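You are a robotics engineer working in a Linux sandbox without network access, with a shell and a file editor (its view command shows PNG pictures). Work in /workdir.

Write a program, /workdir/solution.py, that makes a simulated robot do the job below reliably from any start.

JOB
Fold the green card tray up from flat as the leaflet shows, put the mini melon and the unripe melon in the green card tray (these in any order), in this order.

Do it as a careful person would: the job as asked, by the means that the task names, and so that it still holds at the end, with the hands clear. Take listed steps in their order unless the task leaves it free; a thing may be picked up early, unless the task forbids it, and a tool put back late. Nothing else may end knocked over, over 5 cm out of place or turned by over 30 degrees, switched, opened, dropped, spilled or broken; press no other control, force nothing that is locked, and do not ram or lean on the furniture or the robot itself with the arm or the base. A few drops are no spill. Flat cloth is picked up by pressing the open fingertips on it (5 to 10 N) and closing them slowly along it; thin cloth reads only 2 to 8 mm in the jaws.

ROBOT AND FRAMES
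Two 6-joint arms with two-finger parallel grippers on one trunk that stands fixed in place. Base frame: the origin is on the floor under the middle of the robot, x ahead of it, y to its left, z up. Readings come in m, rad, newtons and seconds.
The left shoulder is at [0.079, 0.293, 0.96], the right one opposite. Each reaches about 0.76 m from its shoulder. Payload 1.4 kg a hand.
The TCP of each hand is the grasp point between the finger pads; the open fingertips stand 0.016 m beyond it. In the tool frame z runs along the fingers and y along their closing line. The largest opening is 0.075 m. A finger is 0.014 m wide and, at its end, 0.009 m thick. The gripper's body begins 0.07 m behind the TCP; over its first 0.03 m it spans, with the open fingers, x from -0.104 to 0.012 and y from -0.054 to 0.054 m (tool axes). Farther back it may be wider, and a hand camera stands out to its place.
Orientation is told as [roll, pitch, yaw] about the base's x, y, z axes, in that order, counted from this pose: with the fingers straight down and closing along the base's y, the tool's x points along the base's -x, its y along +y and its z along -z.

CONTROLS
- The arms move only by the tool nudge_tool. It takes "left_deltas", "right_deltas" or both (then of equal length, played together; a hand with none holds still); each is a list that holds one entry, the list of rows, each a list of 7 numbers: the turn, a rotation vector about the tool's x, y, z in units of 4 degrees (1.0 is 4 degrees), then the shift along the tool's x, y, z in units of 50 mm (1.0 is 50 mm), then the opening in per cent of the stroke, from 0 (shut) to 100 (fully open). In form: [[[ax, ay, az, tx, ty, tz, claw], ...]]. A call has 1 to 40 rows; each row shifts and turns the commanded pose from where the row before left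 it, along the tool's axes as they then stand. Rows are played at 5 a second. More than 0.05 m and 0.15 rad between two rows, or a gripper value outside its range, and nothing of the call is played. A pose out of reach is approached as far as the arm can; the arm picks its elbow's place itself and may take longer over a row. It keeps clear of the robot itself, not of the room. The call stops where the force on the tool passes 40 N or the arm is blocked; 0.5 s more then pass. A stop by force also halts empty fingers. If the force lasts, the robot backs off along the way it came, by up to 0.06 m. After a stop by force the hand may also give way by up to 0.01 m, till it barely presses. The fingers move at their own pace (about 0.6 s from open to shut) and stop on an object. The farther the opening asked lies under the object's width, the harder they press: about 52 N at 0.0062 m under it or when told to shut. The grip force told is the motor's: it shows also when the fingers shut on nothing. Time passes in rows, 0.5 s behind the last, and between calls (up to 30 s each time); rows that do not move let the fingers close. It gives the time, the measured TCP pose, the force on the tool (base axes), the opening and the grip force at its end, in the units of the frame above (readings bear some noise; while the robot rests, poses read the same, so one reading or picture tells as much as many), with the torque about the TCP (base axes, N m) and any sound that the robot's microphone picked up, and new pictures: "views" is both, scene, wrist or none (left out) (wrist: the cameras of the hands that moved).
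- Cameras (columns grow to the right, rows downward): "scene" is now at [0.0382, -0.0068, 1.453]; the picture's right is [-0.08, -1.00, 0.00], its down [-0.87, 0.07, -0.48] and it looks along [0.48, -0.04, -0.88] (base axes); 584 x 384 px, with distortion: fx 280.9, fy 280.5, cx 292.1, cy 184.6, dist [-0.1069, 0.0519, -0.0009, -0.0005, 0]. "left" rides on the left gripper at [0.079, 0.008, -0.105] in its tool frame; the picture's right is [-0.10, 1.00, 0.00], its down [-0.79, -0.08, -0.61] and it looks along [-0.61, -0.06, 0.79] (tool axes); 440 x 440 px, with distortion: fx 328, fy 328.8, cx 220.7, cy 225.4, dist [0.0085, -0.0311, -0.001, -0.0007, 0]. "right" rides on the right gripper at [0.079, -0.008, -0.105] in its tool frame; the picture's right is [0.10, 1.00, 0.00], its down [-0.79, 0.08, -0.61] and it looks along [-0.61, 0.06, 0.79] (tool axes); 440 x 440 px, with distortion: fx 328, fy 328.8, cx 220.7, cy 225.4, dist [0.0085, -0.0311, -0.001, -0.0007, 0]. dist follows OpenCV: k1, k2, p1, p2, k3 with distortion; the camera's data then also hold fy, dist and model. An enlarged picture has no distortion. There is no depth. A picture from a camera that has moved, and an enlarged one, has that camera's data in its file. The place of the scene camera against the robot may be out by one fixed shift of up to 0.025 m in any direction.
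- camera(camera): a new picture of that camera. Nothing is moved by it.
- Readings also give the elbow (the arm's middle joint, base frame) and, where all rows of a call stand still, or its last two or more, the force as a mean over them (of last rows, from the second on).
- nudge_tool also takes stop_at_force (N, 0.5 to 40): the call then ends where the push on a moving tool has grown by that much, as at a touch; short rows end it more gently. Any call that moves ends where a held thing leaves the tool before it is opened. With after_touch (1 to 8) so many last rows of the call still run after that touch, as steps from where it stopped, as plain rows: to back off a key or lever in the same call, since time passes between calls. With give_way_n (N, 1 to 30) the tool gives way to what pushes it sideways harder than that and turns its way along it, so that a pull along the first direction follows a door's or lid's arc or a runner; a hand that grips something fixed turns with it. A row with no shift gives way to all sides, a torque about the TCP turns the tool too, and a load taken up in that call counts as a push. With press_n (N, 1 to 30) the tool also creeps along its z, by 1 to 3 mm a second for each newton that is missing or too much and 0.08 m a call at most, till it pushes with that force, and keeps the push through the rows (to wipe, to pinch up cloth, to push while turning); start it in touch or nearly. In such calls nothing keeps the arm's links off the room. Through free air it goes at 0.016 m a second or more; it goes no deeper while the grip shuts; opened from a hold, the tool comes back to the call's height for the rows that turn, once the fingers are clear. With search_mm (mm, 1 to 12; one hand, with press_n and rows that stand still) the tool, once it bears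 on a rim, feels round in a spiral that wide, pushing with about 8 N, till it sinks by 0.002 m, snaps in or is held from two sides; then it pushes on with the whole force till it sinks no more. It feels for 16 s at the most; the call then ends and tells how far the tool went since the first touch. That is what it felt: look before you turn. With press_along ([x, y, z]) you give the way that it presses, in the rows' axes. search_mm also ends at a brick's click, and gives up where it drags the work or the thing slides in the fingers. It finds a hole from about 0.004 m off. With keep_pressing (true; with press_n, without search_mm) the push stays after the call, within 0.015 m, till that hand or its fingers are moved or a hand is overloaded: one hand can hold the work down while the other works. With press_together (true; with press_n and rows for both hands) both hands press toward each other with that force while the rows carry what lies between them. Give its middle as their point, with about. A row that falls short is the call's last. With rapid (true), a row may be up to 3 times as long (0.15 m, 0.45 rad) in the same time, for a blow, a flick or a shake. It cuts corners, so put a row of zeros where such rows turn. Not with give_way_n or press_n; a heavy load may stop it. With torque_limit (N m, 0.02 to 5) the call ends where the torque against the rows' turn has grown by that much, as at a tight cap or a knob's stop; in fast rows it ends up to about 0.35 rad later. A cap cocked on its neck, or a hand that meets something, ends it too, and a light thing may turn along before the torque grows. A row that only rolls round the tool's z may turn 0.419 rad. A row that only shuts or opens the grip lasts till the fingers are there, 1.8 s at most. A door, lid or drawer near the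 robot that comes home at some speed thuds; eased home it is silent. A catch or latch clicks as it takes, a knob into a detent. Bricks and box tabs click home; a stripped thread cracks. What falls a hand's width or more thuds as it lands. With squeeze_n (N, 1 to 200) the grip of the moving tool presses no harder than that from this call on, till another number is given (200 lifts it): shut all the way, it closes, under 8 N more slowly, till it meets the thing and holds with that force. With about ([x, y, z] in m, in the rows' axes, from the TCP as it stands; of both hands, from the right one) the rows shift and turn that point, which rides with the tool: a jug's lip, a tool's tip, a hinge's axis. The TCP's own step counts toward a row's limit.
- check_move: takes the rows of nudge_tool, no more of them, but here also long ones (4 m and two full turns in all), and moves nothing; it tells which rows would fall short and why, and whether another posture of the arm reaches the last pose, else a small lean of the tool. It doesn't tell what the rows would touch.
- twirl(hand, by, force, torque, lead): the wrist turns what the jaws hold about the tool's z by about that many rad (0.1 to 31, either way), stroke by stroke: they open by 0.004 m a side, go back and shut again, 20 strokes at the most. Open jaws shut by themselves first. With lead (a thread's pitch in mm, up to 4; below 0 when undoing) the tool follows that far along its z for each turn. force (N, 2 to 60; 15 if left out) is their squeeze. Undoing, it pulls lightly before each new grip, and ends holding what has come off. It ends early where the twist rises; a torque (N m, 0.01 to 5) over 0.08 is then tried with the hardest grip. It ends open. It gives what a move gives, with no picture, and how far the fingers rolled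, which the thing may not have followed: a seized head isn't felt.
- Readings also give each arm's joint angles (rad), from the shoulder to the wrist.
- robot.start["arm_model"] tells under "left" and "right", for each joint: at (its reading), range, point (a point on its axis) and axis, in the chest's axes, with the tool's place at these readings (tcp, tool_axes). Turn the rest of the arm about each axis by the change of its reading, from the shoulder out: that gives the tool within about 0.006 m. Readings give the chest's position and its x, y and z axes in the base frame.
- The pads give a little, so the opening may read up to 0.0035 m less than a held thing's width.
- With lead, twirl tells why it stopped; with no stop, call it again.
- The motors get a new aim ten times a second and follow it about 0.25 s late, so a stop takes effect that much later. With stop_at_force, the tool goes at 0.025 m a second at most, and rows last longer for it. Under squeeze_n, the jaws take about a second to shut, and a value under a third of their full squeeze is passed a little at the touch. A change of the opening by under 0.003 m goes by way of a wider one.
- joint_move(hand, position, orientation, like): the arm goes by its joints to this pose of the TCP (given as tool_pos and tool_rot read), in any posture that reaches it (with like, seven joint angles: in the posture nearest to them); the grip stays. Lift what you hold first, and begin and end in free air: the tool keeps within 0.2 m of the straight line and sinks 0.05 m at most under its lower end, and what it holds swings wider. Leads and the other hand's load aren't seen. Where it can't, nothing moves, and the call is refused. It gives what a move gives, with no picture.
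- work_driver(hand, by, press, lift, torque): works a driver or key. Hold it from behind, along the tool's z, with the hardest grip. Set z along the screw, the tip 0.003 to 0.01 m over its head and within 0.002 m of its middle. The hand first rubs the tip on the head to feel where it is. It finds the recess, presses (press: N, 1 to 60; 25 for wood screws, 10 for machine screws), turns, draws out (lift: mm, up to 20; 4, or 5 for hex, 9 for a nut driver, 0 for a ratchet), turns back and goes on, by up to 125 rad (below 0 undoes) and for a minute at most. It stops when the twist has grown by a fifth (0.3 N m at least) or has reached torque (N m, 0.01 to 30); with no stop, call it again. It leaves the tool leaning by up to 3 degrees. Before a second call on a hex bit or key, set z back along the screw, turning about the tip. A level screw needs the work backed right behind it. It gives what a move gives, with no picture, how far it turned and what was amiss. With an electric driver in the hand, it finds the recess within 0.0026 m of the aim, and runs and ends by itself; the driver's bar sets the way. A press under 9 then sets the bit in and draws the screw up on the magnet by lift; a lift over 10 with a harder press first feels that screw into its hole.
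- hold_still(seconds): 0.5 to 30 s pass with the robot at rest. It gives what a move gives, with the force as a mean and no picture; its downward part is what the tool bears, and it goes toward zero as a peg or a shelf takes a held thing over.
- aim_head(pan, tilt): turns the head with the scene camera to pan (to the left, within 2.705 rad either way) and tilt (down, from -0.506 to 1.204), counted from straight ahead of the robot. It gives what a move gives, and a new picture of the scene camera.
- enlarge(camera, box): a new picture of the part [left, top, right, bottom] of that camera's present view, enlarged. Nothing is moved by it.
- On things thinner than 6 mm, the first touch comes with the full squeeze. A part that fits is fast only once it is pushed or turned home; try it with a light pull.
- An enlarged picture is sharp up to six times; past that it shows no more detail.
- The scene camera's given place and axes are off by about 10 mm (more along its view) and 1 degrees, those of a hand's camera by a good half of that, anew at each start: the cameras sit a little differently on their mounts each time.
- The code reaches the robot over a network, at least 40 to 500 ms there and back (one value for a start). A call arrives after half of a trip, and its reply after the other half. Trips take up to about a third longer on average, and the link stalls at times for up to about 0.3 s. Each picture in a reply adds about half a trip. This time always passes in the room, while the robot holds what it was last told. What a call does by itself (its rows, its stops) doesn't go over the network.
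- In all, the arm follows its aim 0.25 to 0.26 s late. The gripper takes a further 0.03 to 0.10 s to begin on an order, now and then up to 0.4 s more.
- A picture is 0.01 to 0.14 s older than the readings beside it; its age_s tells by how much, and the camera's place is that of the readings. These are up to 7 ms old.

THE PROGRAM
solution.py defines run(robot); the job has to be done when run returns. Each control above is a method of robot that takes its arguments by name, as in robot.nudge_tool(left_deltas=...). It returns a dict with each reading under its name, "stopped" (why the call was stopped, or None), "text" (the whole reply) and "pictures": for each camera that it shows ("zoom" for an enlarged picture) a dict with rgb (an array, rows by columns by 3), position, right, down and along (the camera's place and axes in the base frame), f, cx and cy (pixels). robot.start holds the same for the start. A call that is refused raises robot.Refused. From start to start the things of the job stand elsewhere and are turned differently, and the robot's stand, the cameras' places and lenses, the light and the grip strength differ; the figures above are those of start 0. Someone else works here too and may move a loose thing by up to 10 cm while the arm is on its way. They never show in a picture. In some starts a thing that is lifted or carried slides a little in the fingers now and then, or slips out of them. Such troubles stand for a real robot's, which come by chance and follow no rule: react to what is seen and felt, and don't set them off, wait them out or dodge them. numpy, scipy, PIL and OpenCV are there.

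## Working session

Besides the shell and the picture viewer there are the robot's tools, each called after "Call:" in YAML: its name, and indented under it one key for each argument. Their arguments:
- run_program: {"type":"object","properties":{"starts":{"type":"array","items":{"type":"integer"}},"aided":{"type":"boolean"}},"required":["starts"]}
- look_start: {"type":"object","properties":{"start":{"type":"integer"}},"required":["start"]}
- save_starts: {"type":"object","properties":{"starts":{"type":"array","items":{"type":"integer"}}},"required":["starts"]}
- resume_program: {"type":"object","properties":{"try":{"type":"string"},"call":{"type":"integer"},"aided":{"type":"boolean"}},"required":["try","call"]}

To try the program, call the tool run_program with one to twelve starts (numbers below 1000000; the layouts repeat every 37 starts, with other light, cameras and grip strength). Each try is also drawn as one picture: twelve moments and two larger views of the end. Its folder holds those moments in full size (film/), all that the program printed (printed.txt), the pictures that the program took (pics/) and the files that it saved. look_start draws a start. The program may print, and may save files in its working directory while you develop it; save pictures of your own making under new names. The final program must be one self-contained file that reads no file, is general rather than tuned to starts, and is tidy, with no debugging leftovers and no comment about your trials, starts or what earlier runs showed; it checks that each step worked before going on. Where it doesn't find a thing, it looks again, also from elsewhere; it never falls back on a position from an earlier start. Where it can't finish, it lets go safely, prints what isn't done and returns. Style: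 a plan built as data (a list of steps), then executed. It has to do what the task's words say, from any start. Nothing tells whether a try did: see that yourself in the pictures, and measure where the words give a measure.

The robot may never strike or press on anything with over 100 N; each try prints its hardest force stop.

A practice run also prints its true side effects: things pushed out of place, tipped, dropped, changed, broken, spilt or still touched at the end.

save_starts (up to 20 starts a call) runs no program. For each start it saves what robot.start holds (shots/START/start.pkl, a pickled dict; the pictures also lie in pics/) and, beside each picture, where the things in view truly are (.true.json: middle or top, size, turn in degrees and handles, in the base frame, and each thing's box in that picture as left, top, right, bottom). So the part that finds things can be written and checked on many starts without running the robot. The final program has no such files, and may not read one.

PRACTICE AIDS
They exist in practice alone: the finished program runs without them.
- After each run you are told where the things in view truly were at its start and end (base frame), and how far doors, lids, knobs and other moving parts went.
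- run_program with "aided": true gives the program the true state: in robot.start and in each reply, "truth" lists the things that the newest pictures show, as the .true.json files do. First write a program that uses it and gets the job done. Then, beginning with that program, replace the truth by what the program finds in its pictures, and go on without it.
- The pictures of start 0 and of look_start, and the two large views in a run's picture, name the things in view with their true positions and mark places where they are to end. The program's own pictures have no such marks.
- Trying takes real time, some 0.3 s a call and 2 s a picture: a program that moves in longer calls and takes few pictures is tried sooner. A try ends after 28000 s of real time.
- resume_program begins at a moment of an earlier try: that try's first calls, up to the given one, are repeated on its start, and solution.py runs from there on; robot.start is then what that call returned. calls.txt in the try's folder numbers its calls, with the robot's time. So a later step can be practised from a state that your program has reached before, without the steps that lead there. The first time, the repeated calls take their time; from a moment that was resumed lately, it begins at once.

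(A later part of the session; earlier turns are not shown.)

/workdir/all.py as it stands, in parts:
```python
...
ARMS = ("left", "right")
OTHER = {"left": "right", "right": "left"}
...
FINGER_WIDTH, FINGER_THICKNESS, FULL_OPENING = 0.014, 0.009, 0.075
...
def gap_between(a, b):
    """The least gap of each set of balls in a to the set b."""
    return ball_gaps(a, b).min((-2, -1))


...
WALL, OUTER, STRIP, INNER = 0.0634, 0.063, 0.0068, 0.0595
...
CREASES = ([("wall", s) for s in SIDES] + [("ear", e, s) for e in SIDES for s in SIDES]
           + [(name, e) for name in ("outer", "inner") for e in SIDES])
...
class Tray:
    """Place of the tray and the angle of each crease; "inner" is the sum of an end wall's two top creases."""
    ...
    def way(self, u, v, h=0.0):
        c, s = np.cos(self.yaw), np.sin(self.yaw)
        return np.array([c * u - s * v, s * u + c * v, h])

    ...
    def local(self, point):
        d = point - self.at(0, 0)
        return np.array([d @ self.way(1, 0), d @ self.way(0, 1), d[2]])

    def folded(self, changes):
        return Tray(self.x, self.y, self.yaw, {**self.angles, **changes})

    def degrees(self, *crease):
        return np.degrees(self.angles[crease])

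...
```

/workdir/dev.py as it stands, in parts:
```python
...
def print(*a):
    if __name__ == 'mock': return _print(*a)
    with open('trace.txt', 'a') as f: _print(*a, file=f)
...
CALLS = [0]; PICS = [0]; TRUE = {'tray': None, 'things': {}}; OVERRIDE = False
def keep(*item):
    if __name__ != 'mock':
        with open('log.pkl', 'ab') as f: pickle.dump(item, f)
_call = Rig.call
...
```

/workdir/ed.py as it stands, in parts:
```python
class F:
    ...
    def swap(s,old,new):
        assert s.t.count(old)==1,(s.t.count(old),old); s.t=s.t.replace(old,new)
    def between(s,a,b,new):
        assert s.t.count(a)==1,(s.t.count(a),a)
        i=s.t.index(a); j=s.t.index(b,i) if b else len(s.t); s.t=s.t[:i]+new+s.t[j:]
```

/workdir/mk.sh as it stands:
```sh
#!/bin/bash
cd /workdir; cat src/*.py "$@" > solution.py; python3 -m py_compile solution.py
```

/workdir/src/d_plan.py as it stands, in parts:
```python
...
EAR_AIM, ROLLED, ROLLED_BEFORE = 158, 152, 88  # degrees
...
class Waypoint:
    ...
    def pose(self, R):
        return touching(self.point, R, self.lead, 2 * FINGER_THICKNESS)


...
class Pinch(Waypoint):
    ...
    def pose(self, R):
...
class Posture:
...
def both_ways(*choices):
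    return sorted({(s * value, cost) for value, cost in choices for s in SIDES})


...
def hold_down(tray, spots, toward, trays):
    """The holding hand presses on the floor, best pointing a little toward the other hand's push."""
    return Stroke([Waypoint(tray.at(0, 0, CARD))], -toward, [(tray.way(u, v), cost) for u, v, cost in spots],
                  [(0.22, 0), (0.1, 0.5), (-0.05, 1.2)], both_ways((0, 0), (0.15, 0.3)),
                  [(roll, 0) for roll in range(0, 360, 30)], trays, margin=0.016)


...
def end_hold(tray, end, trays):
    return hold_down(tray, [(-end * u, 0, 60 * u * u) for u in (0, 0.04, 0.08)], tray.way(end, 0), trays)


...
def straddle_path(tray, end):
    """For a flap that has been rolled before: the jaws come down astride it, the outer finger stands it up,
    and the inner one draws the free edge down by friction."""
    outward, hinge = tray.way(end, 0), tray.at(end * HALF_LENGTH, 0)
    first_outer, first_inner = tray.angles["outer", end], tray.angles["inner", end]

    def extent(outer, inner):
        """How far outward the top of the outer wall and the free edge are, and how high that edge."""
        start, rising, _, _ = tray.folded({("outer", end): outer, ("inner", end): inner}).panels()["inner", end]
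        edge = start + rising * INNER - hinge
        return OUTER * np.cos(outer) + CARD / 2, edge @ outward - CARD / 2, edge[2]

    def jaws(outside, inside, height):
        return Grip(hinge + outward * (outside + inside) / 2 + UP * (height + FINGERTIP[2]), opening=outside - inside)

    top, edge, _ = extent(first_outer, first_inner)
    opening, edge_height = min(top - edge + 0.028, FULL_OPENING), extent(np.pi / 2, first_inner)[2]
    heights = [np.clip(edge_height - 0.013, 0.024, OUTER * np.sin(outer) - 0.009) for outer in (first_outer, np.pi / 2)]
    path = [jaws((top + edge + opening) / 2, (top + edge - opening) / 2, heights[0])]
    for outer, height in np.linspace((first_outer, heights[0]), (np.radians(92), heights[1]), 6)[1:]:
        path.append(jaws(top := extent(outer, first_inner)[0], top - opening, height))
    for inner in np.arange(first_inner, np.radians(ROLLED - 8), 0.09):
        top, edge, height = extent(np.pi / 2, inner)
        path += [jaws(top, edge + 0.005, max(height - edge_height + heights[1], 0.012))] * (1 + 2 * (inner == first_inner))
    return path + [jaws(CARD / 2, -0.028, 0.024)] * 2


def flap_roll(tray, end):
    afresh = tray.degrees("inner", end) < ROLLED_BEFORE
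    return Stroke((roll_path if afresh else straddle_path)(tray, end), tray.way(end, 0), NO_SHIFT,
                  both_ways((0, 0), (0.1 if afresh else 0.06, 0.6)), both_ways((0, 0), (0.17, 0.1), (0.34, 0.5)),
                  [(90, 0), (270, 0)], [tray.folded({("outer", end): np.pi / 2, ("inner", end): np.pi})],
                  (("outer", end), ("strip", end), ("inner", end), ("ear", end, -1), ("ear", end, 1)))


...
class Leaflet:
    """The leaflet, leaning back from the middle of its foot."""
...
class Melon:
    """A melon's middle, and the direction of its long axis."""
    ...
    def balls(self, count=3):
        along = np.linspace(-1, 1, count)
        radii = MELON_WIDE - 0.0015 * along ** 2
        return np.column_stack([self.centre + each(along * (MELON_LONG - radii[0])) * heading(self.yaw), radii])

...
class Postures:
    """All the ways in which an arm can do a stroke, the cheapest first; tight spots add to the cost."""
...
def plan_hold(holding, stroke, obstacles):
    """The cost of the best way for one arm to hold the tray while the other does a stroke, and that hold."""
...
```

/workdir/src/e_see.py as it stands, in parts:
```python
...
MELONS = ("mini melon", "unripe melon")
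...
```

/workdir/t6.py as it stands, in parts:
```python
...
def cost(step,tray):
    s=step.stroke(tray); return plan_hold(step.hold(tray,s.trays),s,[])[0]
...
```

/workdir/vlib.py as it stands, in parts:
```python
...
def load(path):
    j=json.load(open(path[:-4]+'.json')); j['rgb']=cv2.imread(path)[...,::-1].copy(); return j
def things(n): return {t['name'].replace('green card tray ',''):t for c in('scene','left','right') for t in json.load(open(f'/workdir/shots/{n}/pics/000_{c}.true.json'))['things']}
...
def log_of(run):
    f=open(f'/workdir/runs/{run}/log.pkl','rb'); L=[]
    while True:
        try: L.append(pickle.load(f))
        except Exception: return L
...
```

```bash
cd /workdir && cat vlib.py && cat t16.py | head -40 && cat t15.py | head -40
```

```text
import sys, glob, json, pickle, time, types
src=''.join(open(f).read() for f in sorted(glob.glob('/workdir/src/*.py')))+open('/workdir/dev.py').read()
G={'__name__':'mock'}; sys.modules['mock']=types.ModuleType('mock'); exec(compile(src,'all.py','exec'),G); open('/workdir/all.py','w').write(src)
globals().update({k:v for k,v in G.items() if not k.startswith('__') and k!='print'})
def load(path):
    j=json.load(open(path[:-4]+'.json')); j['rgb']=cv2.imread(path)[...,::-1].copy(); return j
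def things(n): return {t['name'].replace('green card tray ',''):t for c in('scene','left','right') for t in json.load(open(f'/workdir/shots/{n}/pics/000_{c}.true.json'))['things']}
def start(n): return pickle.load(open(f'/workdir/shots/{n}/start.pkl','rb'))
def picture_of(view):
    g=view.ratios[...,2]; r=g-view.ratios[...,0]; b=r-view.ratios[...,1]
    return np.clip(np.exp(np.dstack([b,g,r]))-6,0,255).astype('u1')
def overlay(view,tray,scale=1,text=''):
    im=cv2.resize(picture_of(view),None,fx=scale,fy=scale)
    ch,px,nr,sc=MODEL.borders(tray,view); off,hid=border_offsets(view,px,nr,sc,.006)
    for p,o,h in zip(px,off,hid):
        c=(0,255,255) if abs(o)<.0015 else (255,128,0) if h else (0,0,255)
        cv2.circle(im,tuple((((p+.5)*scale-.5)*8).astype(int)),10,c,-1,cv2.LINE_AA,3)
    cv2.putText(im,text,(4,16),0,.5,(255,255,255),1); return im
def montage(ims,cols,out='/workdir/v/a.png'):
    H=max(i.shape[0] for i in ims); W=max(i.shape[1] for i in ims); ims=[np.pad(i,((0,H-i.shape[0]),(0,W-i.shape[1]),(0,0))) for i in ims]
    ims+=[ims[0]*0]*(-len(ims)%cols); cv2.imwrite(out,np.vstack([np.hstack(ims[i:i+cols]) for i in range(0,len(ims),cols)]))
def pose_of(r,arm): return Pose(np.array(r[arm+'_tool_pos']),Rotation.from_euler('xyz',r[arm+'_tool_rot']).as_matrix()@TOOL_DOWN,r[arm+'_gripper_width'])
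def log_of(run):
    f=open(f'/workdir/runs/{run}/log.pkl','rb'); L=[]
    while True:
        try: L.append(pickle.load(f))
        except Exception: return L
def decode(p): return {**p,'rgb':cv2.imdecode(np.frombuffer(p['rgb'],'u1'),1)}
def shots_of(run,L=None):
    """call number -> (camera, picture, reply)"""
    return {it[1]:(it[3]['camera'],it[5],it[4]) for it in L or log_of(run) if it[0]=='call' and it[5]}
def show(run,ns,cols=4,scale=1):
    S=shots_of(run); ims=[]
    for n in ns:
        im=cv2.resize(decode(S[n][1])['rgb'][...,::-1],None,fx=scale,fy=scale,interpolation=cv2.INTER_AREA).copy(); cv2.putText(im,f'{n} {S[n][0]}',(4,16),0,.5,(255,255,255),1); ims.append(im)
    return ims
def balls_of(r): return np.vstack([arm_balls(a,np.delete(r[a+'_joint angles'],2),r[a+'_gripper_width']) for a in ARMS])
def scene_view(n):
    st=start(n); T=things(n); true=tray_from_truth(T); pic=st['pictures']['scene']; v=View.of(pic,colour_cast(pic),(.02,.02))
    t=locate_tray(true,[v],(.06,.06,.1)); e=np.r_[true.x-t.x,true.y-t.y,0,0,0,0]
    _,e,_=refine(true,np.full(13,1e-5),[v],e[None],[.03,.02,.012,.008,.005,.003]); return v.moved(e[0])
from vlib import *
D=pickle.load(open('errs.pkl','rb'))
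def design(d,kind):
    pose,pts,dirs=chain(d['arm'],d['q']); R=pose.R
    joints=np.vstack([np.cross(dirs,pose.p-pts).T,dirs.T])
    cam=R@[.079,0,-.105]
    mount=np.vstack([np.cross(R.T,-cam).T,R]); shift=np.vstack([R,np.zeros((3,3))]); base=np.vstack([np.eye(3),np.zeros((3,3))])
    brot=np.vstack([np.cross(np.eye(3),pose.p-[.4,.1,.74]).T,np.eye(3)])
    if kind=='const': return np.eye(6),np.r_[[.007]*3,[.06]*3]
    if kind=='joints': return np.hstack([joints,base]),np.r_[[.01]*3,[.04]*3,[.007]*3]
    if kind=='full': return np.hstack([joints,mount,shift,base]),np.r_[[.01]*3,[.04]*3,[.01]*3,[.002]*3,[.007]*3]
    if kind=='full+': return np.hstack([joints,mount,shift,base,brot]),np.r_[[.01]*3,[.04]*3,[.01]*3,[.002]*3,[.007]*3,[.01]*3]
    if kind=='c+m': return np.hstack([np.eye(6),mount,shift]),np.r_[[.007]*3,[.04]*3,[.02]*3,[.003]*3]
for kind in('const','c+m','joints','full','full+'):
    res=[];early=[]
    for key in {(d['run'],d['arm']) for d in D}:
        K=b=None;n=0
        for d in D:
            if (d['run'],d['arm'])!=key: continue
            J,s=design(d,kind)
            if K is None: K=np.diag(s**-2.); b=np.zeros(len(s))
            if d['share']<.8 or d['due']<60: continue
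            r=d['e']-J@np.linalg.solve(K,b)
            if d['sig'][:3].max()<.0028: (res if n>=3 else early).append(r)
            W=1/(d['sig']**2+np.r_[[.002]*3,[.008]*3]**2); K+=J.T@(J*W[:,None]); b+=J.T@(W*d['e']); n+=1
    for nm,x in(('late',res),('early',early)):
        x=np.array(x)*np.r_[[1e3]*3,[57.3]*3]; print(kind,nm,len(x),'rms',np.sqrt((x**2).mean(0)).round(1),'p97',np.percentile(abs(x),97,0).round(1))
import sys; A=sys.argv[1:]; sys.argv=sys.argv[:1]
from t13 import *
def errs(run):
    C=list(cases(run)); L=log_of(run); calls={it[1]:it for it in L if it[0]=='call'}; out=[]
    for c in C:
        if len(c['arms'])>1: continue
        arm=c['arms'][0]; T=c['true']; v=c['hands']
        e=first_errors(T,v,(.04,.04,.12)); _,e,sig=refine(T,np.r_[1e-5,1e-5,1e-5,np.full(10,.005)],v,e,(.016,.011,.007,.005,.003))
        b,d=agreement(T,[v[0].moved(e[0])]); r=calls[c['n']][4]
        out.append(dict(run=run,n=c['n'],arm=arm,e=e[0],sig=sig[13:],share=b/max(d,1),due=d,pose=(pose_of(r,arm).p,pose_of(r,arm).R),q=np.delete(r[arm+'_joint angles'],2),after=bool(c['creases'])))
    return out
if __name__=='__main__':
    from multiprocessing import Pool
    runs=sorted(p.split('/')[-2] for pat in ['049','05'] for p in glob.glob(f'/workdir/runs/{pat}*/log.pkl'))
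    D=sum(Pool(2).map(errs,runs),[]); pickle.dump(D,open('/workdir/errs.pkl','wb'))
    for d in D:
        if d['run']=='050_start2': print(d['n'],d['arm'][0],'S' if d['after'] else 'a',(d['e'][:3]*1e3).round(),np.degrees(d['e'][3:]).round(1),'sig',(d['sig'][:3]*1e3).round(),np.degrees(d['sig'][3:]).round(1),f"{d['share']:.2f} {d['due']:.0f}",d['q'].round(1))
```

```bash
cd /workdir && ls -la runs/050*/log.pkl; tail -30 runs/050_start8/trace.txt | cut -c1-200; cat > t18.py <<'EOF'
from vlib import *
n=8; T=things(n); obs=[Leaflet(*pickle.load(open('leaf.pkl','rb'))[n])]+[Melon(np.array(T[k]['centre']),np.radians(T[k]['yaw'])) for k in MELONS]
for O,I in ((52,117),(60,100),(70,130),(52,85),(45,120)):
  for end in (1,-1):
    t=Tray(.425,.065,np.radians(-90)).folded({c:np.radians(88) for c in CREASES if c[0] in('wall','ear')}).folded({('outer',end):np.radians(O),('inner',end):np.radians(I)})
    s=flap_roll(t,end); print(O,I,end,[len(Postures(a,s,obs)) for a in ARMS],plan_hold(end_hold(t,end,s.trays),s,obs)[0],[round(w.opening*1e3) if isinstance(w,Grip) else 0 for w in s.path][:8])
EOF
python3 t18.py
```

```text
-rw-r--r-- 1 agent agent 37525790 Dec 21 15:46 runs/050_start0/log.pkl
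-rw-r--r-- 1 agent agent 39273292 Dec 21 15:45 runs/050_start1/log.pkl
-rw-r--r-- 1 agent agent 38719680 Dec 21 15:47 runs/050_start2/log.pkl
-rw-r--r-- 1 agent agent 33460017 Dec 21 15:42 runs/050_start4/log.pkl
   SEE r (0.428,0.066,-89) W90,92 [-1 E94,96 O0 I2(t1)] [+1 E96,93 O34 I36(t35)] s0.86 e[-0. -1. -1.] off 3mm  true e[-3. -1.  1.]
== #410 874s roll the inner wall of the right end over
   aim r  s0.86 e[-1. -3.  3.] off 3mm  true e[-2. -4.  3.]
   hold [-40.  -2.] posture r at [197.   2.  78.] z(-0.10,-0.00) x-90
   pushed r [105.   0.  25.] F[1. 0. 6.] w31 (0.428,0.066,-89) W90,91 [-1 E94,96 O0 I2(t1)] [+1 E92,93 O89 I151(t98)]
   pinched r [115.   0.  24.] F[-0. -4.  2.] w9 (0.430,0.067,-90) W90,91 [-1 E93,95 O0 I1(t0)] [+1 E90,90 O90 I178(t70)]
   pressed r [116.  -1.  22.] F[-2.  5. 16.] w10 (0.430,0.067,-90) W90,91 [-1 E93,95 O0 I1(t0)] [+1 E90,90 O90 I178(t70)]
   pressed r [116.  -1.  21.] F[-0. -1. 19.] w10 (0.430,0.067,-90) W90,91 [-1 E93,95 O0 I1(t0)] [+1 E90,90 O90 I178(t70)]
   pressed r [116.  -2.  20.] F[ 1. -1. 24.] w10 (0.430,0.067,-90) W90,91 [-1 E93,95 O0 I1(t0)] [+1 E90,90 O90 I179(t70)]
   SEE r (0.429,0.073,-90) W90,91 [-1 E93,95 O0 I1(t0)] [+1 E90,90 O90 I179(t69)] s0.83 e[-1. -4. -0.] off 4mm E+-+6 I+-12 true e[-2. -3.  1.]
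== #432 908s seat the tabs of the right end
   aim l  s0.88 e[-1.  3.  1.] off 4mm  true e[-1.  6.  2.]
   aim r  s0.79 e[-0. -2. -0.] off 3mm  true e[-1. -3. -0.]
   hold [-81.  -0.] posture r at [117.   1.  40.] z(0.00,0.00) x-90
   pushed r [107.   0.  23.] F[-3.  6. -1.] w29 (0.429,0.073,-90) W90,91 [-1 E93,95 O0 I1(t0)] [+1 E90,90 O90 I159(t69)]
   pinched r [115.   0.  24.] F[-3.  4. -1.] w8 (0.429,0.074,-90) W90,91 [-1 E93,95 O0 I1(t0)] [+1 E90,90 O90 I180(t69)]
   pressed r [115.  -0.  21.] F[-3.  5. 10.] w8 (0.429,0.074,-90) W90,91 [-1 E93,95 O0 I1(t0)] [+1 E90,90 O90 I180(t69)]
   pressed r [115.  -0.  20.] F[ 2. -3. 13.] w8 (0.429,0.074,-90) W90,91 [-1 E93,95 O0 I1(t0)] [+1 E90,90 O90 I180(t69)]
   pressed r [116.  -0.  20.] F[ 0. -1. 18.] w8 (0.429,0.074,-90) W90,91 [-1 E93,95 O0 I1(t0)] [+1 E90,90 O90 I180(t69)]
   SEE r (0.429,0.062,-89) W90,91 [-1 E93,95 O0 I1(t0)] [+1 E90,89 O52 I117(t53)] s0.83 e[-0. -3.  0.] off 3mm O++6 true e[-0. -4.  1.]
== #463 956s roll the inner wall of the right end over
Trouble in trying to roll the inner wall of the right end over: the arms cannot reach that part of the tray
   SEE l (0.429,0.062,-89) W90,91 [-1 E93,95 O0 I1(t0)] [+1 E90,89 O52 I117(t53)] s0.87 e[-1.  0. -1.] off 4mm  true e[-1. -0. -1.]
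== #473 979s roll the inner wall of the right end over
Trouble in trying to roll the inner wall of the right end over: the arms cannot reach that part of the tray
   SEE l (0.429,0.062,-89) W90,91 [-1 E93,95 O0 I1(t0)] [+1 E90,89 O52 I117(t53)] s0.86 e[-1. -0. -1.] off 4mm  true e[-1. -0. -1.]
== #478 990s roll the inner wall of the right end over
Trouble in trying to roll the inner wall of the right end over: the arms cannot reach that part of the tray
   SEE l (0.429,0.062,-89) W90,91 [-1 E93,95 O0 I1(t0)] [+1 E90,89 O52 I117(t53)] s0.87 e[-1. -0. -1.] off 4mm  true e[-1. -0. -1.]
Stopped: could not roll the inner wall of the right end over. Not done: close the right end; close the left end; put the melons in the tray.
52 117 1 [5, 9] inf [75, 75, 75, 75, 75, 75, 57, 57]
52 117 -1 [9, 0] inf [75, 75, 75, 75, 75, 75, 57, 57]
60 100 1 [5, 10] inf [75, 75, 75, 75, 75, 75, 62, 62]
60 100 -1 [10, 0] inf [75, 75, 75, 75, 75, 75, 62, 62]
70 130 1 [6, 11] inf [75, 75, 75, 75, 75, 75, 50, 50]
70 130 -1 [12, 0] inf [75, 75, 75, 75, 75, 75, 50, 50]
52 85 1 [0, 11] 0.5220018608615232 [0, 0, 0, 0, 0, 0, 0, 0]
52 85 -1 [12, 0] 0.5220018608615632 [0, 0, 0, 0, 0, 0, 0, 0]
45 120 1 [5, 10] inf [75, 75, 75, 75, 75, 75, 55, 55]
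45 120 -1 [10, 0] inf [75, 75, 75, 75, 75, 75, 55, 55]
```

```bash
cd /workdir && cat > t18.py <<'EOF'
from vlib import *
n=8; T=things(n); obs=[Leaflet(*pickle.load(open('leaf.pkl','rb'))[n])]+[Melon(np.array(T[k]['centre']),np.radians(T[k]['yaw'])) for k in MELONS]
for O,I in ((52,117),(52,85)):
    end=1
    t=Tray(.425,.065,np.radians(-90)).folded({c:np.radians(88) for c in CREASES if c[0] in('wall','ear')}).folded({('outer',end):np.radians(O),('inner',end):np.radians(I)})
    s=flap_roll(t,end); P=Postures('right',s,obs); H=Postures('left',end_hold(t,end,s.trays),obs)
    print(len(H),P.cost.round(1))
    print([ (t.local(P[0].pose(i).tip)*1e3).round().tolist()+[round(float(P[0].pose(i).opening)*1e3)] for i in range(0,len(s.path),2)])
    G_=np.array([[gap_between(P.balls[j].reshape(-1,4)[None],H.balls[i,0])[0] for j in range(len(P))] for i in range(len(H))]); print(G_.max(0), G_.max())
EOF
python3 t18.py
```

```text
59 [0.1 0.1 0.5 0.6 0.7 0.7 0.9 1.1 1.1]
[[132.0, -0.0, 28.0, 75], [111.0, -0.0, 28.0, 75], [94.0, -0.0, 28.0, 75], [96.0, -0.0, 28.0, 57], [96.0, -0.0, 28.0, 57], [99.0, -0.0, 18.0, 51], [103.0, -0.0, 12.0, 44], [110.0, -0.0, 24.0, 30]]
[0.027 0.027 0.028 0.03  0.031 0.023 0.025 0.024 0.031] 0.03097238788842351
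59 [0.  0.1 0.5 0.6 0.6 0.7 0.7 1.1 1.1 1.6 2.1]
[[175.0, -0.0, 89.0, 71], [162.0, -0.0, 89.0, 75], [147.0, -0.0, 86.0, 75], [133.0, -0.0, 81.0, 75], [119.0, -0.0, 73.0, 75], [119.0, -0.0, 68.0, 75], [120.0, -0.0, 64.0, 75], [120.0, -0.0, 60.0, 74], [114.0, -0.0, 56.0, 63], [109.0, -0.0, 51.0, 51], [104.0, -0.0, 46.0, 41], [105.0, -0.0, 41.0, 40], [106.0, -0.0, 36.0, 38], [107.0, -0.0, 31.0, 35], [109.0, -0.0, 26.0, 31]]
[0.049 0.049 0.049 0.06  0.039 0.034 0.061 0.039 0.059 0.058 0.049] 0.06068573872209061
```

```bash
cd /workdir && python3 - <<'EOF'
from ed import F
with F('src/d_plan.py') as f:
    f.between('''    top, edge, _ = extent(first_outer, first_inner)''','''    for inner in np.arange(first_inner, np.radians(ROLLED - 8), 0.09):''','''    top, edge, _ = extent(first_outer, first_inner)
    opening, edge_height = min(top - edge + 0.028, FULL_OPENING), extent(np.pi / 2, first_inner)[2]
    heights = [np.clip(edge_height - 0.013, 0.024, OUTER * np.sin(outer) - 0.009) for outer in (first_outer, np.pi / 2)]
    path = [jaws((top + edge + opening) / 2, (top + edge - opening) / 2, heights[0])]
    for outer, height in np.linspace((first_outer, heights[0]), (np.radians(92), heights[1]), 6)[1:]:
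        top, edge, _ = extent(outer, first_inner)
        path.append(jaws(top, max(top - opening, edge - 0.01), height))
''')
    f.swap('''for u in (0, 0.04, 0.08)], tray.way(end, 0), trays)''','''for u in (0, 0.04, 0.08, 0.093)], tray.way(end, 0), trays)''')
EOF
cat ed.py; sed -n '/^def straddle_path/,/^def flap_roll/p' src/d_plan.py; cat > t18.py <<'EOF'
from vlib import *
n=8; T=things(n); obs=[Leaflet(*pickle.load(open('leaf.pkl','rb'))[n])]+[Melon(np.array(T[k]['centre']),np.radians(T[k]['yaw'])) for k in MELONS]
for O,I in ((52,117),(60,100),(70,130),(52,85),(45,120),(80,95)):
  for end in (1,-1):
   for closed in (0,1):
    t=Tray(.425,.065,np.radians(-90)).folded({c:np.radians(88) for c in CREASES if c[0] in('wall','ear')}).folded({('outer',end):np.radians(O),('inner',end):np.radians(I),('outer',-end):closed*np.pi/2,('inner',-end):closed*np.pi})
    s=flap_roll(t,end); print(O,I,end,closed,[len(Postures(a,s,obs)) for a in ARMS],round(plan_hold(end_hold(t,end,s.trays),s,obs)[0],2),end=' | ')
  print([round(w.opening*1e3) if isinstance(w,Grip) else 0 for w in s.path][:8])
EOF
python3 t18.py
```

```text
class F:
    def __init__(s,p): s.p='/workdir/'+p; s.t=open(s.p).read()
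    def __enter__(s): return s
    def __exit__(s,e,*a):
        if e is None: open(s.p,'w').write(s.t)
    def swap(s,old,new):
        assert s.t.count(old)==1,(s.t.count(old),old); s.t=s.t.replace(old,new)
    def between(s,a,b,new):
        assert s.t.count(a)==1,(s.t.count(a),a)
        i=s.t.index(a); j=s.t.index(b,i) if b else len(s.t); s.t=s.t[:i]+new+s.t[j:]
def straddle_path(tray, end):
    """For a flap that has been rolled before: the jaws come down astride it, the outer finger stands it up,
    and the inner one draws the free edge down by friction."""
    outward, hinge = tray.way(end, 0), tray.at(end * HALF_LENGTH, 0)
    first_outer, first_inner = tray.angles["outer", end], tray.angles["inner", end]

    def extent(outer, inner):
        """How far outward the top of the outer wall and the free edge are, and how high that edge."""
        start, rising, _, _ = tray.folded({("outer", end): outer, ("inner", end): inner}).panels()["inner", end]
        edge = start + rising * INNER - hinge
        return OUTER * np.cos(outer) + CARD / 2, edge @ outward - CARD / 2, edge[2]

    def jaws(outside, inside, height):
        return Grip(hinge + outward * (outside + inside) / 2 + UP * (height + FINGERTIP[2]), opening=outside - inside)

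    top, edge, _ = extent(first_outer, first_inner)
    opening, edge_height = min(top - edge + 0.028, FULL_OPENING), extent(np.pi / 2, first_inner)[2]
    heights = [np.clip(edge_height - 0.013, 0.024, OUTER * np.sin(outer) - 0.009) for outer in (first_outer, np.pi / 2)]
    path = [jaws((top + edge + opening) / 2, (top + edge - opening) / 2, heights[0])]
    for outer, height in np.linspace((first_outer, heights[0]), (np.radians(92), heights[1]), 6)[1:]:
        top, edge, _ = extent(outer, first_inner)
        path.append(jaws(top, max(top - opening, edge - 0.01), height))
    for inner in np.arange(first_inner, np.radians(ROLLED - 8), 0.09):
        top, edge, height = extent(np.pi / 2, inner)
        path += [jaws(top, edge + 0.005, max(height - edge_height + heights[1], 0.012))] * (1 + 2 * (inner == first_inner))
    return path + [jaws(CARD / 2, -0.028, 0.024)] * 2


def flap_roll(tray, end):
52 117 1 0 [5, 9] inf | 52 117 1 1 [5, 9] inf | 52 117 -1 0 [9, 0] inf | 52 117 -1 1 [9, 0] inf | [75, 75, 75, 75, 74, 71, 57, 57]
60 100 1 0 [5, 10] inf | 60 100 1 1 [5, 10] inf | 60 100 -1 0 [10, 0] inf | 60 100 -1 1 [10, 0] inf | [75, 74, 75, 75, 75, 75, 62, 62]
70 130 1 0 [6, 11] 2.38 | 70 130 1 1 [6, 11] 2.91 | 70 130 -1 0 [12, 0] 2.16 | 70 130 -1 1 [12, 0] 2.92 | [75, 72, 71, 69, 66, 63, 50, 50]
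52 85 1 0 [0, 11] 0.52 | 52 85 1 1 [0, 11] 0.52 | 52 85 -1 0 [12, 0] 0.52 | 52 85 -1 1 [12, 0] 0.52 | [0, 0, 0, 0, 0, 0, 0, 0]
45 120 1 0 [5, 10] inf | 45 120 1 1 [5, 10] inf | 45 120 -1 0 [10, 0] inf | 45 120 -1 1 [10, 0] inf | [75, 75, 75, 75, 73, 69, 55, 55]
80 95 1 0 [6, 10] inf | 80 95 1 1 [6, 10] inf | 80 95 -1 0 [12, 0] inf | 80 95 -1 1 [12, 0] inf | [75, 75, 75, 75, 75, 75, 62, 62]
```

```bash
cd /workdir && python3 - <<'EOF'
from ed import F
with F('src/d_plan.py') as f:
    f.swap('''[(0.22, 0), (0.1, 0.5), (-0.05, 1.2)], both_ways((0, 0), (0.15, 0.3)),''','''[(0.22, 0), (0.1, 0.5), (-0.05, 1.2), (0.33, 1.2)], both_ways((0, 0), (0.15, 0.3)),''')
    f.swap('''for u in (0, 0.04, 0.08, 0.093)], tray.way(end, 0), trays)''','''for u in (0, 0.04, 0.08)], tray.way(end, 0), trays)''')
EOF
python3 t18.py
```

```text
52 117 1 0 [5, 9] 2.78 | 52 117 1 1 [5, 9] inf | 52 117 -1 0 [9, 0] 2.78 | 52 117 -1 1 [9, 0] inf | [75, 75, 75, 75, 74, 71, 57, 57]
60 100 1 0 [5, 10] 4.71 | 60 100 1 1 [5, 10] inf | 60 100 -1 0 [10, 0] 3.79 | 60 100 -1 1 [10, 0] inf | [75, 74, 75, 75, 75, 75, 62, 62]
70 130 1 0 [6, 11] 2.1 | 70 130 1 1 [6, 11] inf | 70 130 -1 0 [12, 0] 2.1 | 70 130 -1 1 [12, 0] 3.75 | [75, 72, 71, 69, 66, 63, 50, 50]
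52 85 1 0 [0, 11] 0.52 | 52 85 1 1 [0, 11] 0.52 | 52 85 -1 0 [12, 0] 0.52 | 52 85 -1 1 [12, 0] 0.52 | [0, 0, 0, 0, 0, 0, 0, 0]
45 120 1 0 [5, 10] 2.71 | 45 120 1 1 [5, 10] inf | 45 120 -1 0 [10, 0] 2.71 | 45 120 -1 1 [10, 0] 3.9 | [75, 75, 75, 75, 73, 69, 55, 55]
80 95 1 0 [6, 10] inf | 80 95 1 1 [6, 10] inf | 80 95 -1 0 [12, 0] inf | 80 95 -1 1 [12, 0] inf | [75, 75, 75, 75, 75, 75, 62, 62]
```

```bash
cd /workdir && python3 - <<'EOF'
from ed import F
with F('src/d_plan.py') as f:
    f.swap('''both_ways((0, 0), (0.1 if afresh else 0.06, 0.6)), both_ways((0, 0), (0.17, 0.1), (0.34, 0.5)),''','''[(0, 0), (-0.08, 0.6), (0.08, 0.6), (0.16, 1.6)], both_ways((0, 0), (0.17, 0.1), (0.34, 0.5)),''')
    f.swap('''for u in (0, 0.04, 0.08)], tray.way(end, 0), trays)''','''for u in (0, 0.04, 0.065, 0.08)], tray.way(end, 0), trays)''')
EOF
python3 t18.py
```

```text
52 117 1 0 [6, 14] 2.6 | 52 117 1 1 [6, 14] inf | 52 117 -1 0 [14, 0] 2.6 | 52 117 -1 1 [14, 0] 4.53 | [75, 75, 75, 75, 74, 71, 57, 57]
60 100 1 0 [6, 14] 2.58 | 60 100 1 1 [6, 14] inf | 60 100 -1 0 [14, 0] 2.58 | 60 100 -1 1 [14, 0] 5.44 | [75, 74, 75, 75, 75, 75, 62, 62]
70 130 1 0 [7, 15] 2.1 | 70 130 1 1 [7, 15] 2.31 | 70 130 -1 0 [16, 0] 2.1 | 70 130 -1 1 [16, 0] 2.31 | [75, 72, 71, 69, 66, 63, 50, 50]
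52 85 1 0 [0, 15] 0.52 | 52 85 1 1 [0, 15] 0.52 | 52 85 -1 0 [16, 0] 0.52 | 52 85 -1 1 [16, 0] 0.52 | [0, 0, 0, 0, 0, 0, 0, 0]
45 120 1 0 [5, 14] 2.47 | 45 120 1 1 [5, 14] 2.5 | 45 120 -1 0 [14, 0] 2.47 | 45 120 -1 1 [14, 0] 2.5 | [75, 75, 75, 75, 73, 69, 55, 55]
80 95 1 0 [8, 14] 3.28 | 80 95 1 1 [8, 14] inf | 80 95 -1 0 [16, 0] 3.28 | 80 95 -1 1 [16, 0] inf | [75, 75, 75, 75, 75, 75, 62, 62]
```

```bash
cd /workdir && cat > t19.py <<'EOF'
from vlib import *
n=8; T=things(n); obs=[Leaflet(*pickle.load(open('leaf.pkl','rb'))[n])]+[Melon(np.array(T[k]['centre']),np.radians(T[k]['yaw'])) for k in MELONS]
for O,I in ((52,117),(60,100),(80,95)):
  for end,a in ((1,'right'),(-1,'left')):
   for margin in (.016,.009):
    t=Tray(.425,.065,np.radians(-90)).folded({c:np.radians(88) for c in CREASES if c[0] in('wall','ear')}).folded({('outer',end):np.radians(O),('inner',end):np.radians(I),('outer',-end):np.pi/2,('inner',-end):np.pi})
    s=flap_roll(t,end); P=Postures(a,s,obs); H=Postures(OTHER[a],replace(end_hold(t,end,s.trays),margin=margin),obs)
    G_=np.array([[gap_between(P.balls[j].reshape(-1,4)[None],H.balls[i,0])[0] for j in range(len(P))] for i in range(len(H))]); i,j=np.unravel_index(G_.argmax(),G_.shape)
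    print(O,I,end,margin,G_.max().round(3),H.cost[i].round(1),P.cost[j].round(1),(t.local(H[i].pose(0).tip)*1e3).round(),H[i].R[:,2].round(2),H[i].R[:,0].round(1),P[j].R[:,2].round(2), round(plan_hold(replace(end_hold(t,end,s.trays),margin=margin),s,obs)[0],2))
EOF
python3 t19.py
```

```text
52 117 1 0.016 0.039 1.7 2.2 [-65.   0.   6.] [ 0.   -0.31 -0.95] [ 0.5  0.8 -0.3] [-0.17  0.16 -0.97] inf
52 117 1 0.009 0.075 1.8 1.7 [-80.   0.   5.] [ 0.15 -0.1  -0.98] [-1.  -0.  -0.1] [ 0.17  0.16 -0.97] 1.57
52 117 -1 0.016 0.046 2.9 2.2 [40. -0.  7.] [-0.14  0.31 -0.94] [ 0.9 -0.4 -0.3] [-0.17 -0.16 -0.97] 4.53
52 117 -1 0.009 0.075 1.8 1.7 [80. -0.  5.] [ 0.15  0.1  -0.98] [-1.   0.  -0.1] [ 0.17 -0.16 -0.97] 1.57
60 100 1 0.016 0.035 0.4 2.1 [-80.   0.   5.] [ 0.   -0.21 -0.98] [-0.   1.  -0.2] [ 0.32  0.15 -0.94] inf
60 100 1 0.009 0.072 1.8 1.7 [-80.   0.   5.] [ 0.15 -0.1  -0.98] [-1.  -0.  -0.1] [ 0.17  0.16 -0.97] 1.76
60 100 -1 0.016 0.042 2.9 2.2 [40. -0.  7.] [-0.14  0.31 -0.94] [ 0.9 -0.4 -0.3] [-0.17 -0.16 -0.97] 5.44
60 100 -1 0.009 0.072 1.8 1.7 [80. -0.  5.] [ 0.15  0.1  -0.98] [-1.   0.  -0.1] [ 0.17 -0.16 -0.97] 1.76
80 95 1 0.016 0.028 0.4 2.1 [-80.   0.   5.] [ 0.   -0.21 -0.98] [-0.   1.  -0.2] [ 0.32  0.15 -0.94] inf
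80 95 1 0.009 0.065 1.8 1.7 [-80.   0.   5.] [ 0.15 -0.1  -0.98] [-1.  -0.  -0.1] [ 0.17  0.16 -0.97] 1.81
80 95 -1 0.016 0.035 2.9 2.1 [40. -0.  7.] [-0.14  0.31 -0.94] [ 0.9 -0.4 -0.3] [-0.17 -0.16 -0.97] inf
80 95 -1 0.009 0.065 1.8 1.7 [80. -0.  5.] [ 0.15  0.1  -0.98] [-1.   0.  -0.1] [ 0.17 -0.16 -0.97] 1.76
```

```bash
cd /workdir && python3 - <<'EOF'
from ed import F
with F('src/d_plan.py') as f:
    f.swap('''[(0.22, 0), (0.1, 0.5), (-0.05, 1.2), (0.33, 1.2)], both_ways((0, 0), (0.15, 0.3)),''','''[(0.22, 0), (0.1, 0.5), (-0.05, 1.2)], both_ways((0, 0), (0.15, 0.3)),''')
    f.swap('''    return hold_down(tray, [(-end * u, 0, 60 * u * u) for u in (0, 0.04, 0.065, 0.08)], tray.way(end, 0), trays)''',
'''    """The hand may come nearer to the other end once that is closed."""
    hold = hold_down(tray, [(-end * u, 0, 60 * u * u) for u in (0, 0.04, 0.08)], tray.way(end, 0), trays)
    return replace(hold, margin=0.011) if tray.degrees("inner", -end) > 160 else hold''')
EOF
python3 t18.py; ./mk.sh dev.py; timeout 500 python3 mock.py 8 13
```

```text
52 117 1 0 [6, 14] inf | 52 117 1 1 [6, 14] 2.54 | 52 117 -1 0 [14, 0] inf | 52 117 -1 1 [14, 0] 2.54 | [75, 75, 75, 75, 74, 71, 57, 57]
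60 100 1 0 [6, 14] inf | 60 100 1 1 [6, 14] inf | 60 100 -1 0 [14, 0] inf | 60 100 -1 1 [14, 0] 2.64 | [75, 74, 75, 75, 75, 75, 62, 62]
70 130 1 0 [7, 15] 2.3 | 70 130 1 1 [7, 15] 2.22 | 70 130 -1 0 [16, 0] 2.12 | 70 130 -1 1 [16, 0] 2.05 | [75, 72, 71, 69, 66, 63, 50, 50]
52 85 1 0 [0, 15] 0.52 | 52 85 1 1 [0, 15] 0.52 | 52 85 -1 0 [16, 0] 0.52 | 52 85 -1 1 [16, 0] 0.52 | [0, 0, 0, 0, 0, 0, 0, 0]
45 120 1 0 [5, 14] 2.5 | 45 120 1 1 [5, 14] 2.47 | 45 120 -1 0 [14, 0] 2.5 | 45 120 -1 1 [14, 0] 2.47 | [75, 75, 75, 75, 73, 69, 55, 55]
80 95 1 0 [8, 14] inf | 80 95 1 1 [8, 14] inf | 80 95 -1 0 [16, 0] inf | 80 95 -1 1 [16, 0] 4.17 | [75, 75, 75, 75, 75, 75, 62, 62]
8 (0.504,0.197,-97)  742s cpu 114 costs 0 2 1 1 2 2 1 2 1 3 0 1 1 0 0 0 to (0.544,0.066,-97) W ; SWING 0.095 (0.474,0.047,-52) W ; to (0.500,0.049,-52) W ; SWING 0.095 (0.474,0.017,-27) W ; to (0.444,0.077,-87) W
13 (0.297,0.147,-58)  716s cpu 297 costs 2 2 5 5 inf inf inf inf 3 1 3 0 0 1 2 0 1 1 to (0.267,0.057,-58) W ; to (0.297,0.237,-48) W ; to (0.327,0.177,-48) W ; ! turn in the near ear of the left end: the arms cannot reach that part of the tray ; ! square the near ear of the left end: the arms cannot reach that part of the tray ; to (0.267,0.147,-68) W ; to (0.327,0.027,-78) W ; to (0.387,-0.003,-78) 
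```

```bash
cd /workdir && python3 - <<'EOF'
from ed import F
with F('src/d_plan.py') as f:
    f.swap('''    return replace(hold, margin=0.011) if tray.degrees("inner", -end) > 160 else hold''',
'''    return replace(hold, back_leans=[*hold.back_leans, (0.33, 1.6)], margin=0.011 if tray.degrees("inner", -end) > 160 else hold.margin)''')
    f.swap('''    """The hand may come nearer to the other end once that is closed."""''','''    """The hand may lean far out of the other's way, and come nearer to the other end once that is closed."""''')
EOF
python3 t18.py; ./mk.sh dev.py; timeout 500 python3 mock.py 2 16
```

```text
52 117 1 0 [6, 14] 3.14 | 52 117 1 1 [6, 14] 2.54 | 52 117 -1 0 [14, 0] 3.14 | 52 117 -1 1 [14, 0] 2.54 | [75, 75, 75, 75, 74, 71, 57, 57]
60 100 1 0 [6, 14] 3.26 | 60 100 1 1 [6, 14] 3.18 | 60 100 -1 0 [14, 0] 3.26 | 60 100 -1 1 [14, 0] 2.64 | [75, 74, 75, 75, 75, 75, 62, 62]
70 130 1 0 [7, 15] 2.3 | 70 130 1 1 [7, 15] 2.22 | 70 130 -1 0 [16, 0] 2.12 | 70 130 -1 1 [16, 0] 2.05 | [75, 72, 71, 69, 66, 63, 50, 50]
52 85 1 0 [0, 15] 0.52 | 52 85 1 1 [0, 15] 0.52 | 52 85 -1 0 [16, 0] 0.52 | 52 85 -1 1 [16, 0] 0.52 | [0, 0, 0, 0, 0, 0, 0, 0]
45 120 1 0 [5, 14] 2.5 | 45 120 1 1 [5, 14] 2.47 | 45 120 -1 0 [14, 0] 2.5 | 45 120 -1 1 [14, 0] 2.47 | [75, 75, 75, 75, 73, 69, 55, 55]
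80 95 1 0 [8, 14] inf | 80 95 1 1 [8, 14] inf | 80 95 -1 0 [16, 0] inf | 80 95 -1 1 [16, 0] 4.17 | [75, 75, 75, 75, 75, 75, 62, 62]
2 (0.429,0.118,-56)  674s cpu 116 costs 1 2 2 2 1 2 2 2 0 0 1 0 1 0 to (0.399,0.088,-56) W ; to (0.399,0.088,-96) W
16 (0.316,0.059,-63)  730s cpu 140 costs 2 3 1 2 2 2 2 1 2 0 0 1 1 1 0 to (0.299,0.034,-63) W ; SWING -0.095 (0.346,0.089,-18) W ; to (0.376,0.119,-78) W ; to (0.376,0.089,-98) W
```

```bash
cd /workdir && df -h /workdir | tail -1 && du -sh runs && python3 - <<'EOF'
from ed import F
with F('dev.py') as f:
    f.swap("""with open('log.pkl', 'ab') as f""","""with open(f'log{CALLS[0]//250:02}.pkl', 'ab') as f""")
with F('vlib.py') as f:
    f.between("def log_of(run):","def decode",'''def log_of(run):
    L=[]
    for p in sorted(glob.glob(f'/workdir/runs/{run}/log*.pkl')):
        f=open(p,'rb')
        while True:
            try: L.append(pickle.load(f))
            except Exception: break
    return L
''')
EOF
cat tr.py tr2.py t11.py; ./mk.sh dev.py
```

```text
/dev/vda        252G  2.1G   80G   3% /
526M	runs
"""tr.py RUN STARTS [from-regex [to-regex]] : one line per step"""
import sys,re
run=sys.argv[1]
for s in sys.argv[2].split(','):
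    t=open(f'/workdir/runs/{run}_start{s}/trace.txt').read()
    t=re.sub(r'\[-1 E[^]]* O-?[01] I-?[012](\(t-?[01]\))?\](?= ?\[\+1 E[^]]* O\d\d)','',t); t=re.sub(r' O-?[01] I-?[012](\(t-?[012]\))?','',t)
    t=re.sub(r'\. +',' ',t); t=t.replace('.]',']'); t=re.sub(r'\[ +','[',t); t=re.sub(r'(w\d+) \(0\.[0-9,.-]*\)',r'\1',t); t=re.sub(r' +',' ',t)
    if '-v' not in sys.argv: t=re.sub(r's\d\.\d\dW? e\[[^]]*\] off [^\n]*?true ','',t)
    t=re.sub(r'stopped in row (\d+) \((\w)\w+ hand\): the force on the tool passed its limit at (\d+) N[^\n]*',r'row\1 \2 \3N',t)
    t=re.sub(r'Trouble in trying to [^:]*:','!!',t); t=t.replace(' the ',' ').replace(' long wall',' W').replace('posture ','').replace('0.','.')
    steps=[re.sub(r'\n ?','; ',x.strip()) for x in t.split('== ')]
    a=[x for x in sys.argv[3:] if x!='-v']; on=not a
    print('---',s)
    for x in steps:
        if a and re.search(a[0],x): on=True
        if len(a)>1 and on and re.search(a[1],x): break
        if on: print(x[:900])
"""tr2.py RUN STARTS REGEX : the steps that match, shortened"""
import sys,re,subprocess
for line in subprocess.run(['python3','/workdir/tr.py',sys.argv[1],sys.argv[2]],capture_output=True,text=True).stdout.split('\n'):
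    if line.startswith('---') or re.search(sys.argv[3],line.split(';')[0]):
        line=re.sub(r'; aim \w e\[[^]]*\]','',line); line=re.sub(r' e\[[^]]*\]','',line); line=re.sub(r'(SEE \w) \([^)]*\)',r'\1',line)
        if len(sys.argv)>4:
            for r in sys.argv[4:]: line=re.sub(r,'',line)
        print(line)
from vlib import *
run,a,b=sys.argv[1],int(sys.argv[2]),int(sys.argv[3])
for it in log_of(run):
    if it[0]=='call' and a<=it[1]<=b and not it[5]:
        k,r=it[3],it[4]; arm=next((n[:-7] for n in k if n.endswith('_deltas')),k.get('hand','left'))
        rows=np.array(k.get(arm+'_deltas',[[[0]*7]])[0])
        print(it[1],it[2][:5],arm[0],len(rows),f"len {length(rows[:,3:6]).sum()*50:.0f}",{n:v for n,v in k.items() if n in('press_n','squeeze_n')},f"{r['clock']:.1f}",*[f"{x[0]} {(pose_of(r,x).tip*1e3).round()} F{np.round(r[x+'_wrist_force'])} w{r[x+'_gripper_width']*1e3:.1f} g{r[x+'_finger_force']:.0f}" for x in ARMS],r['heard'])
```

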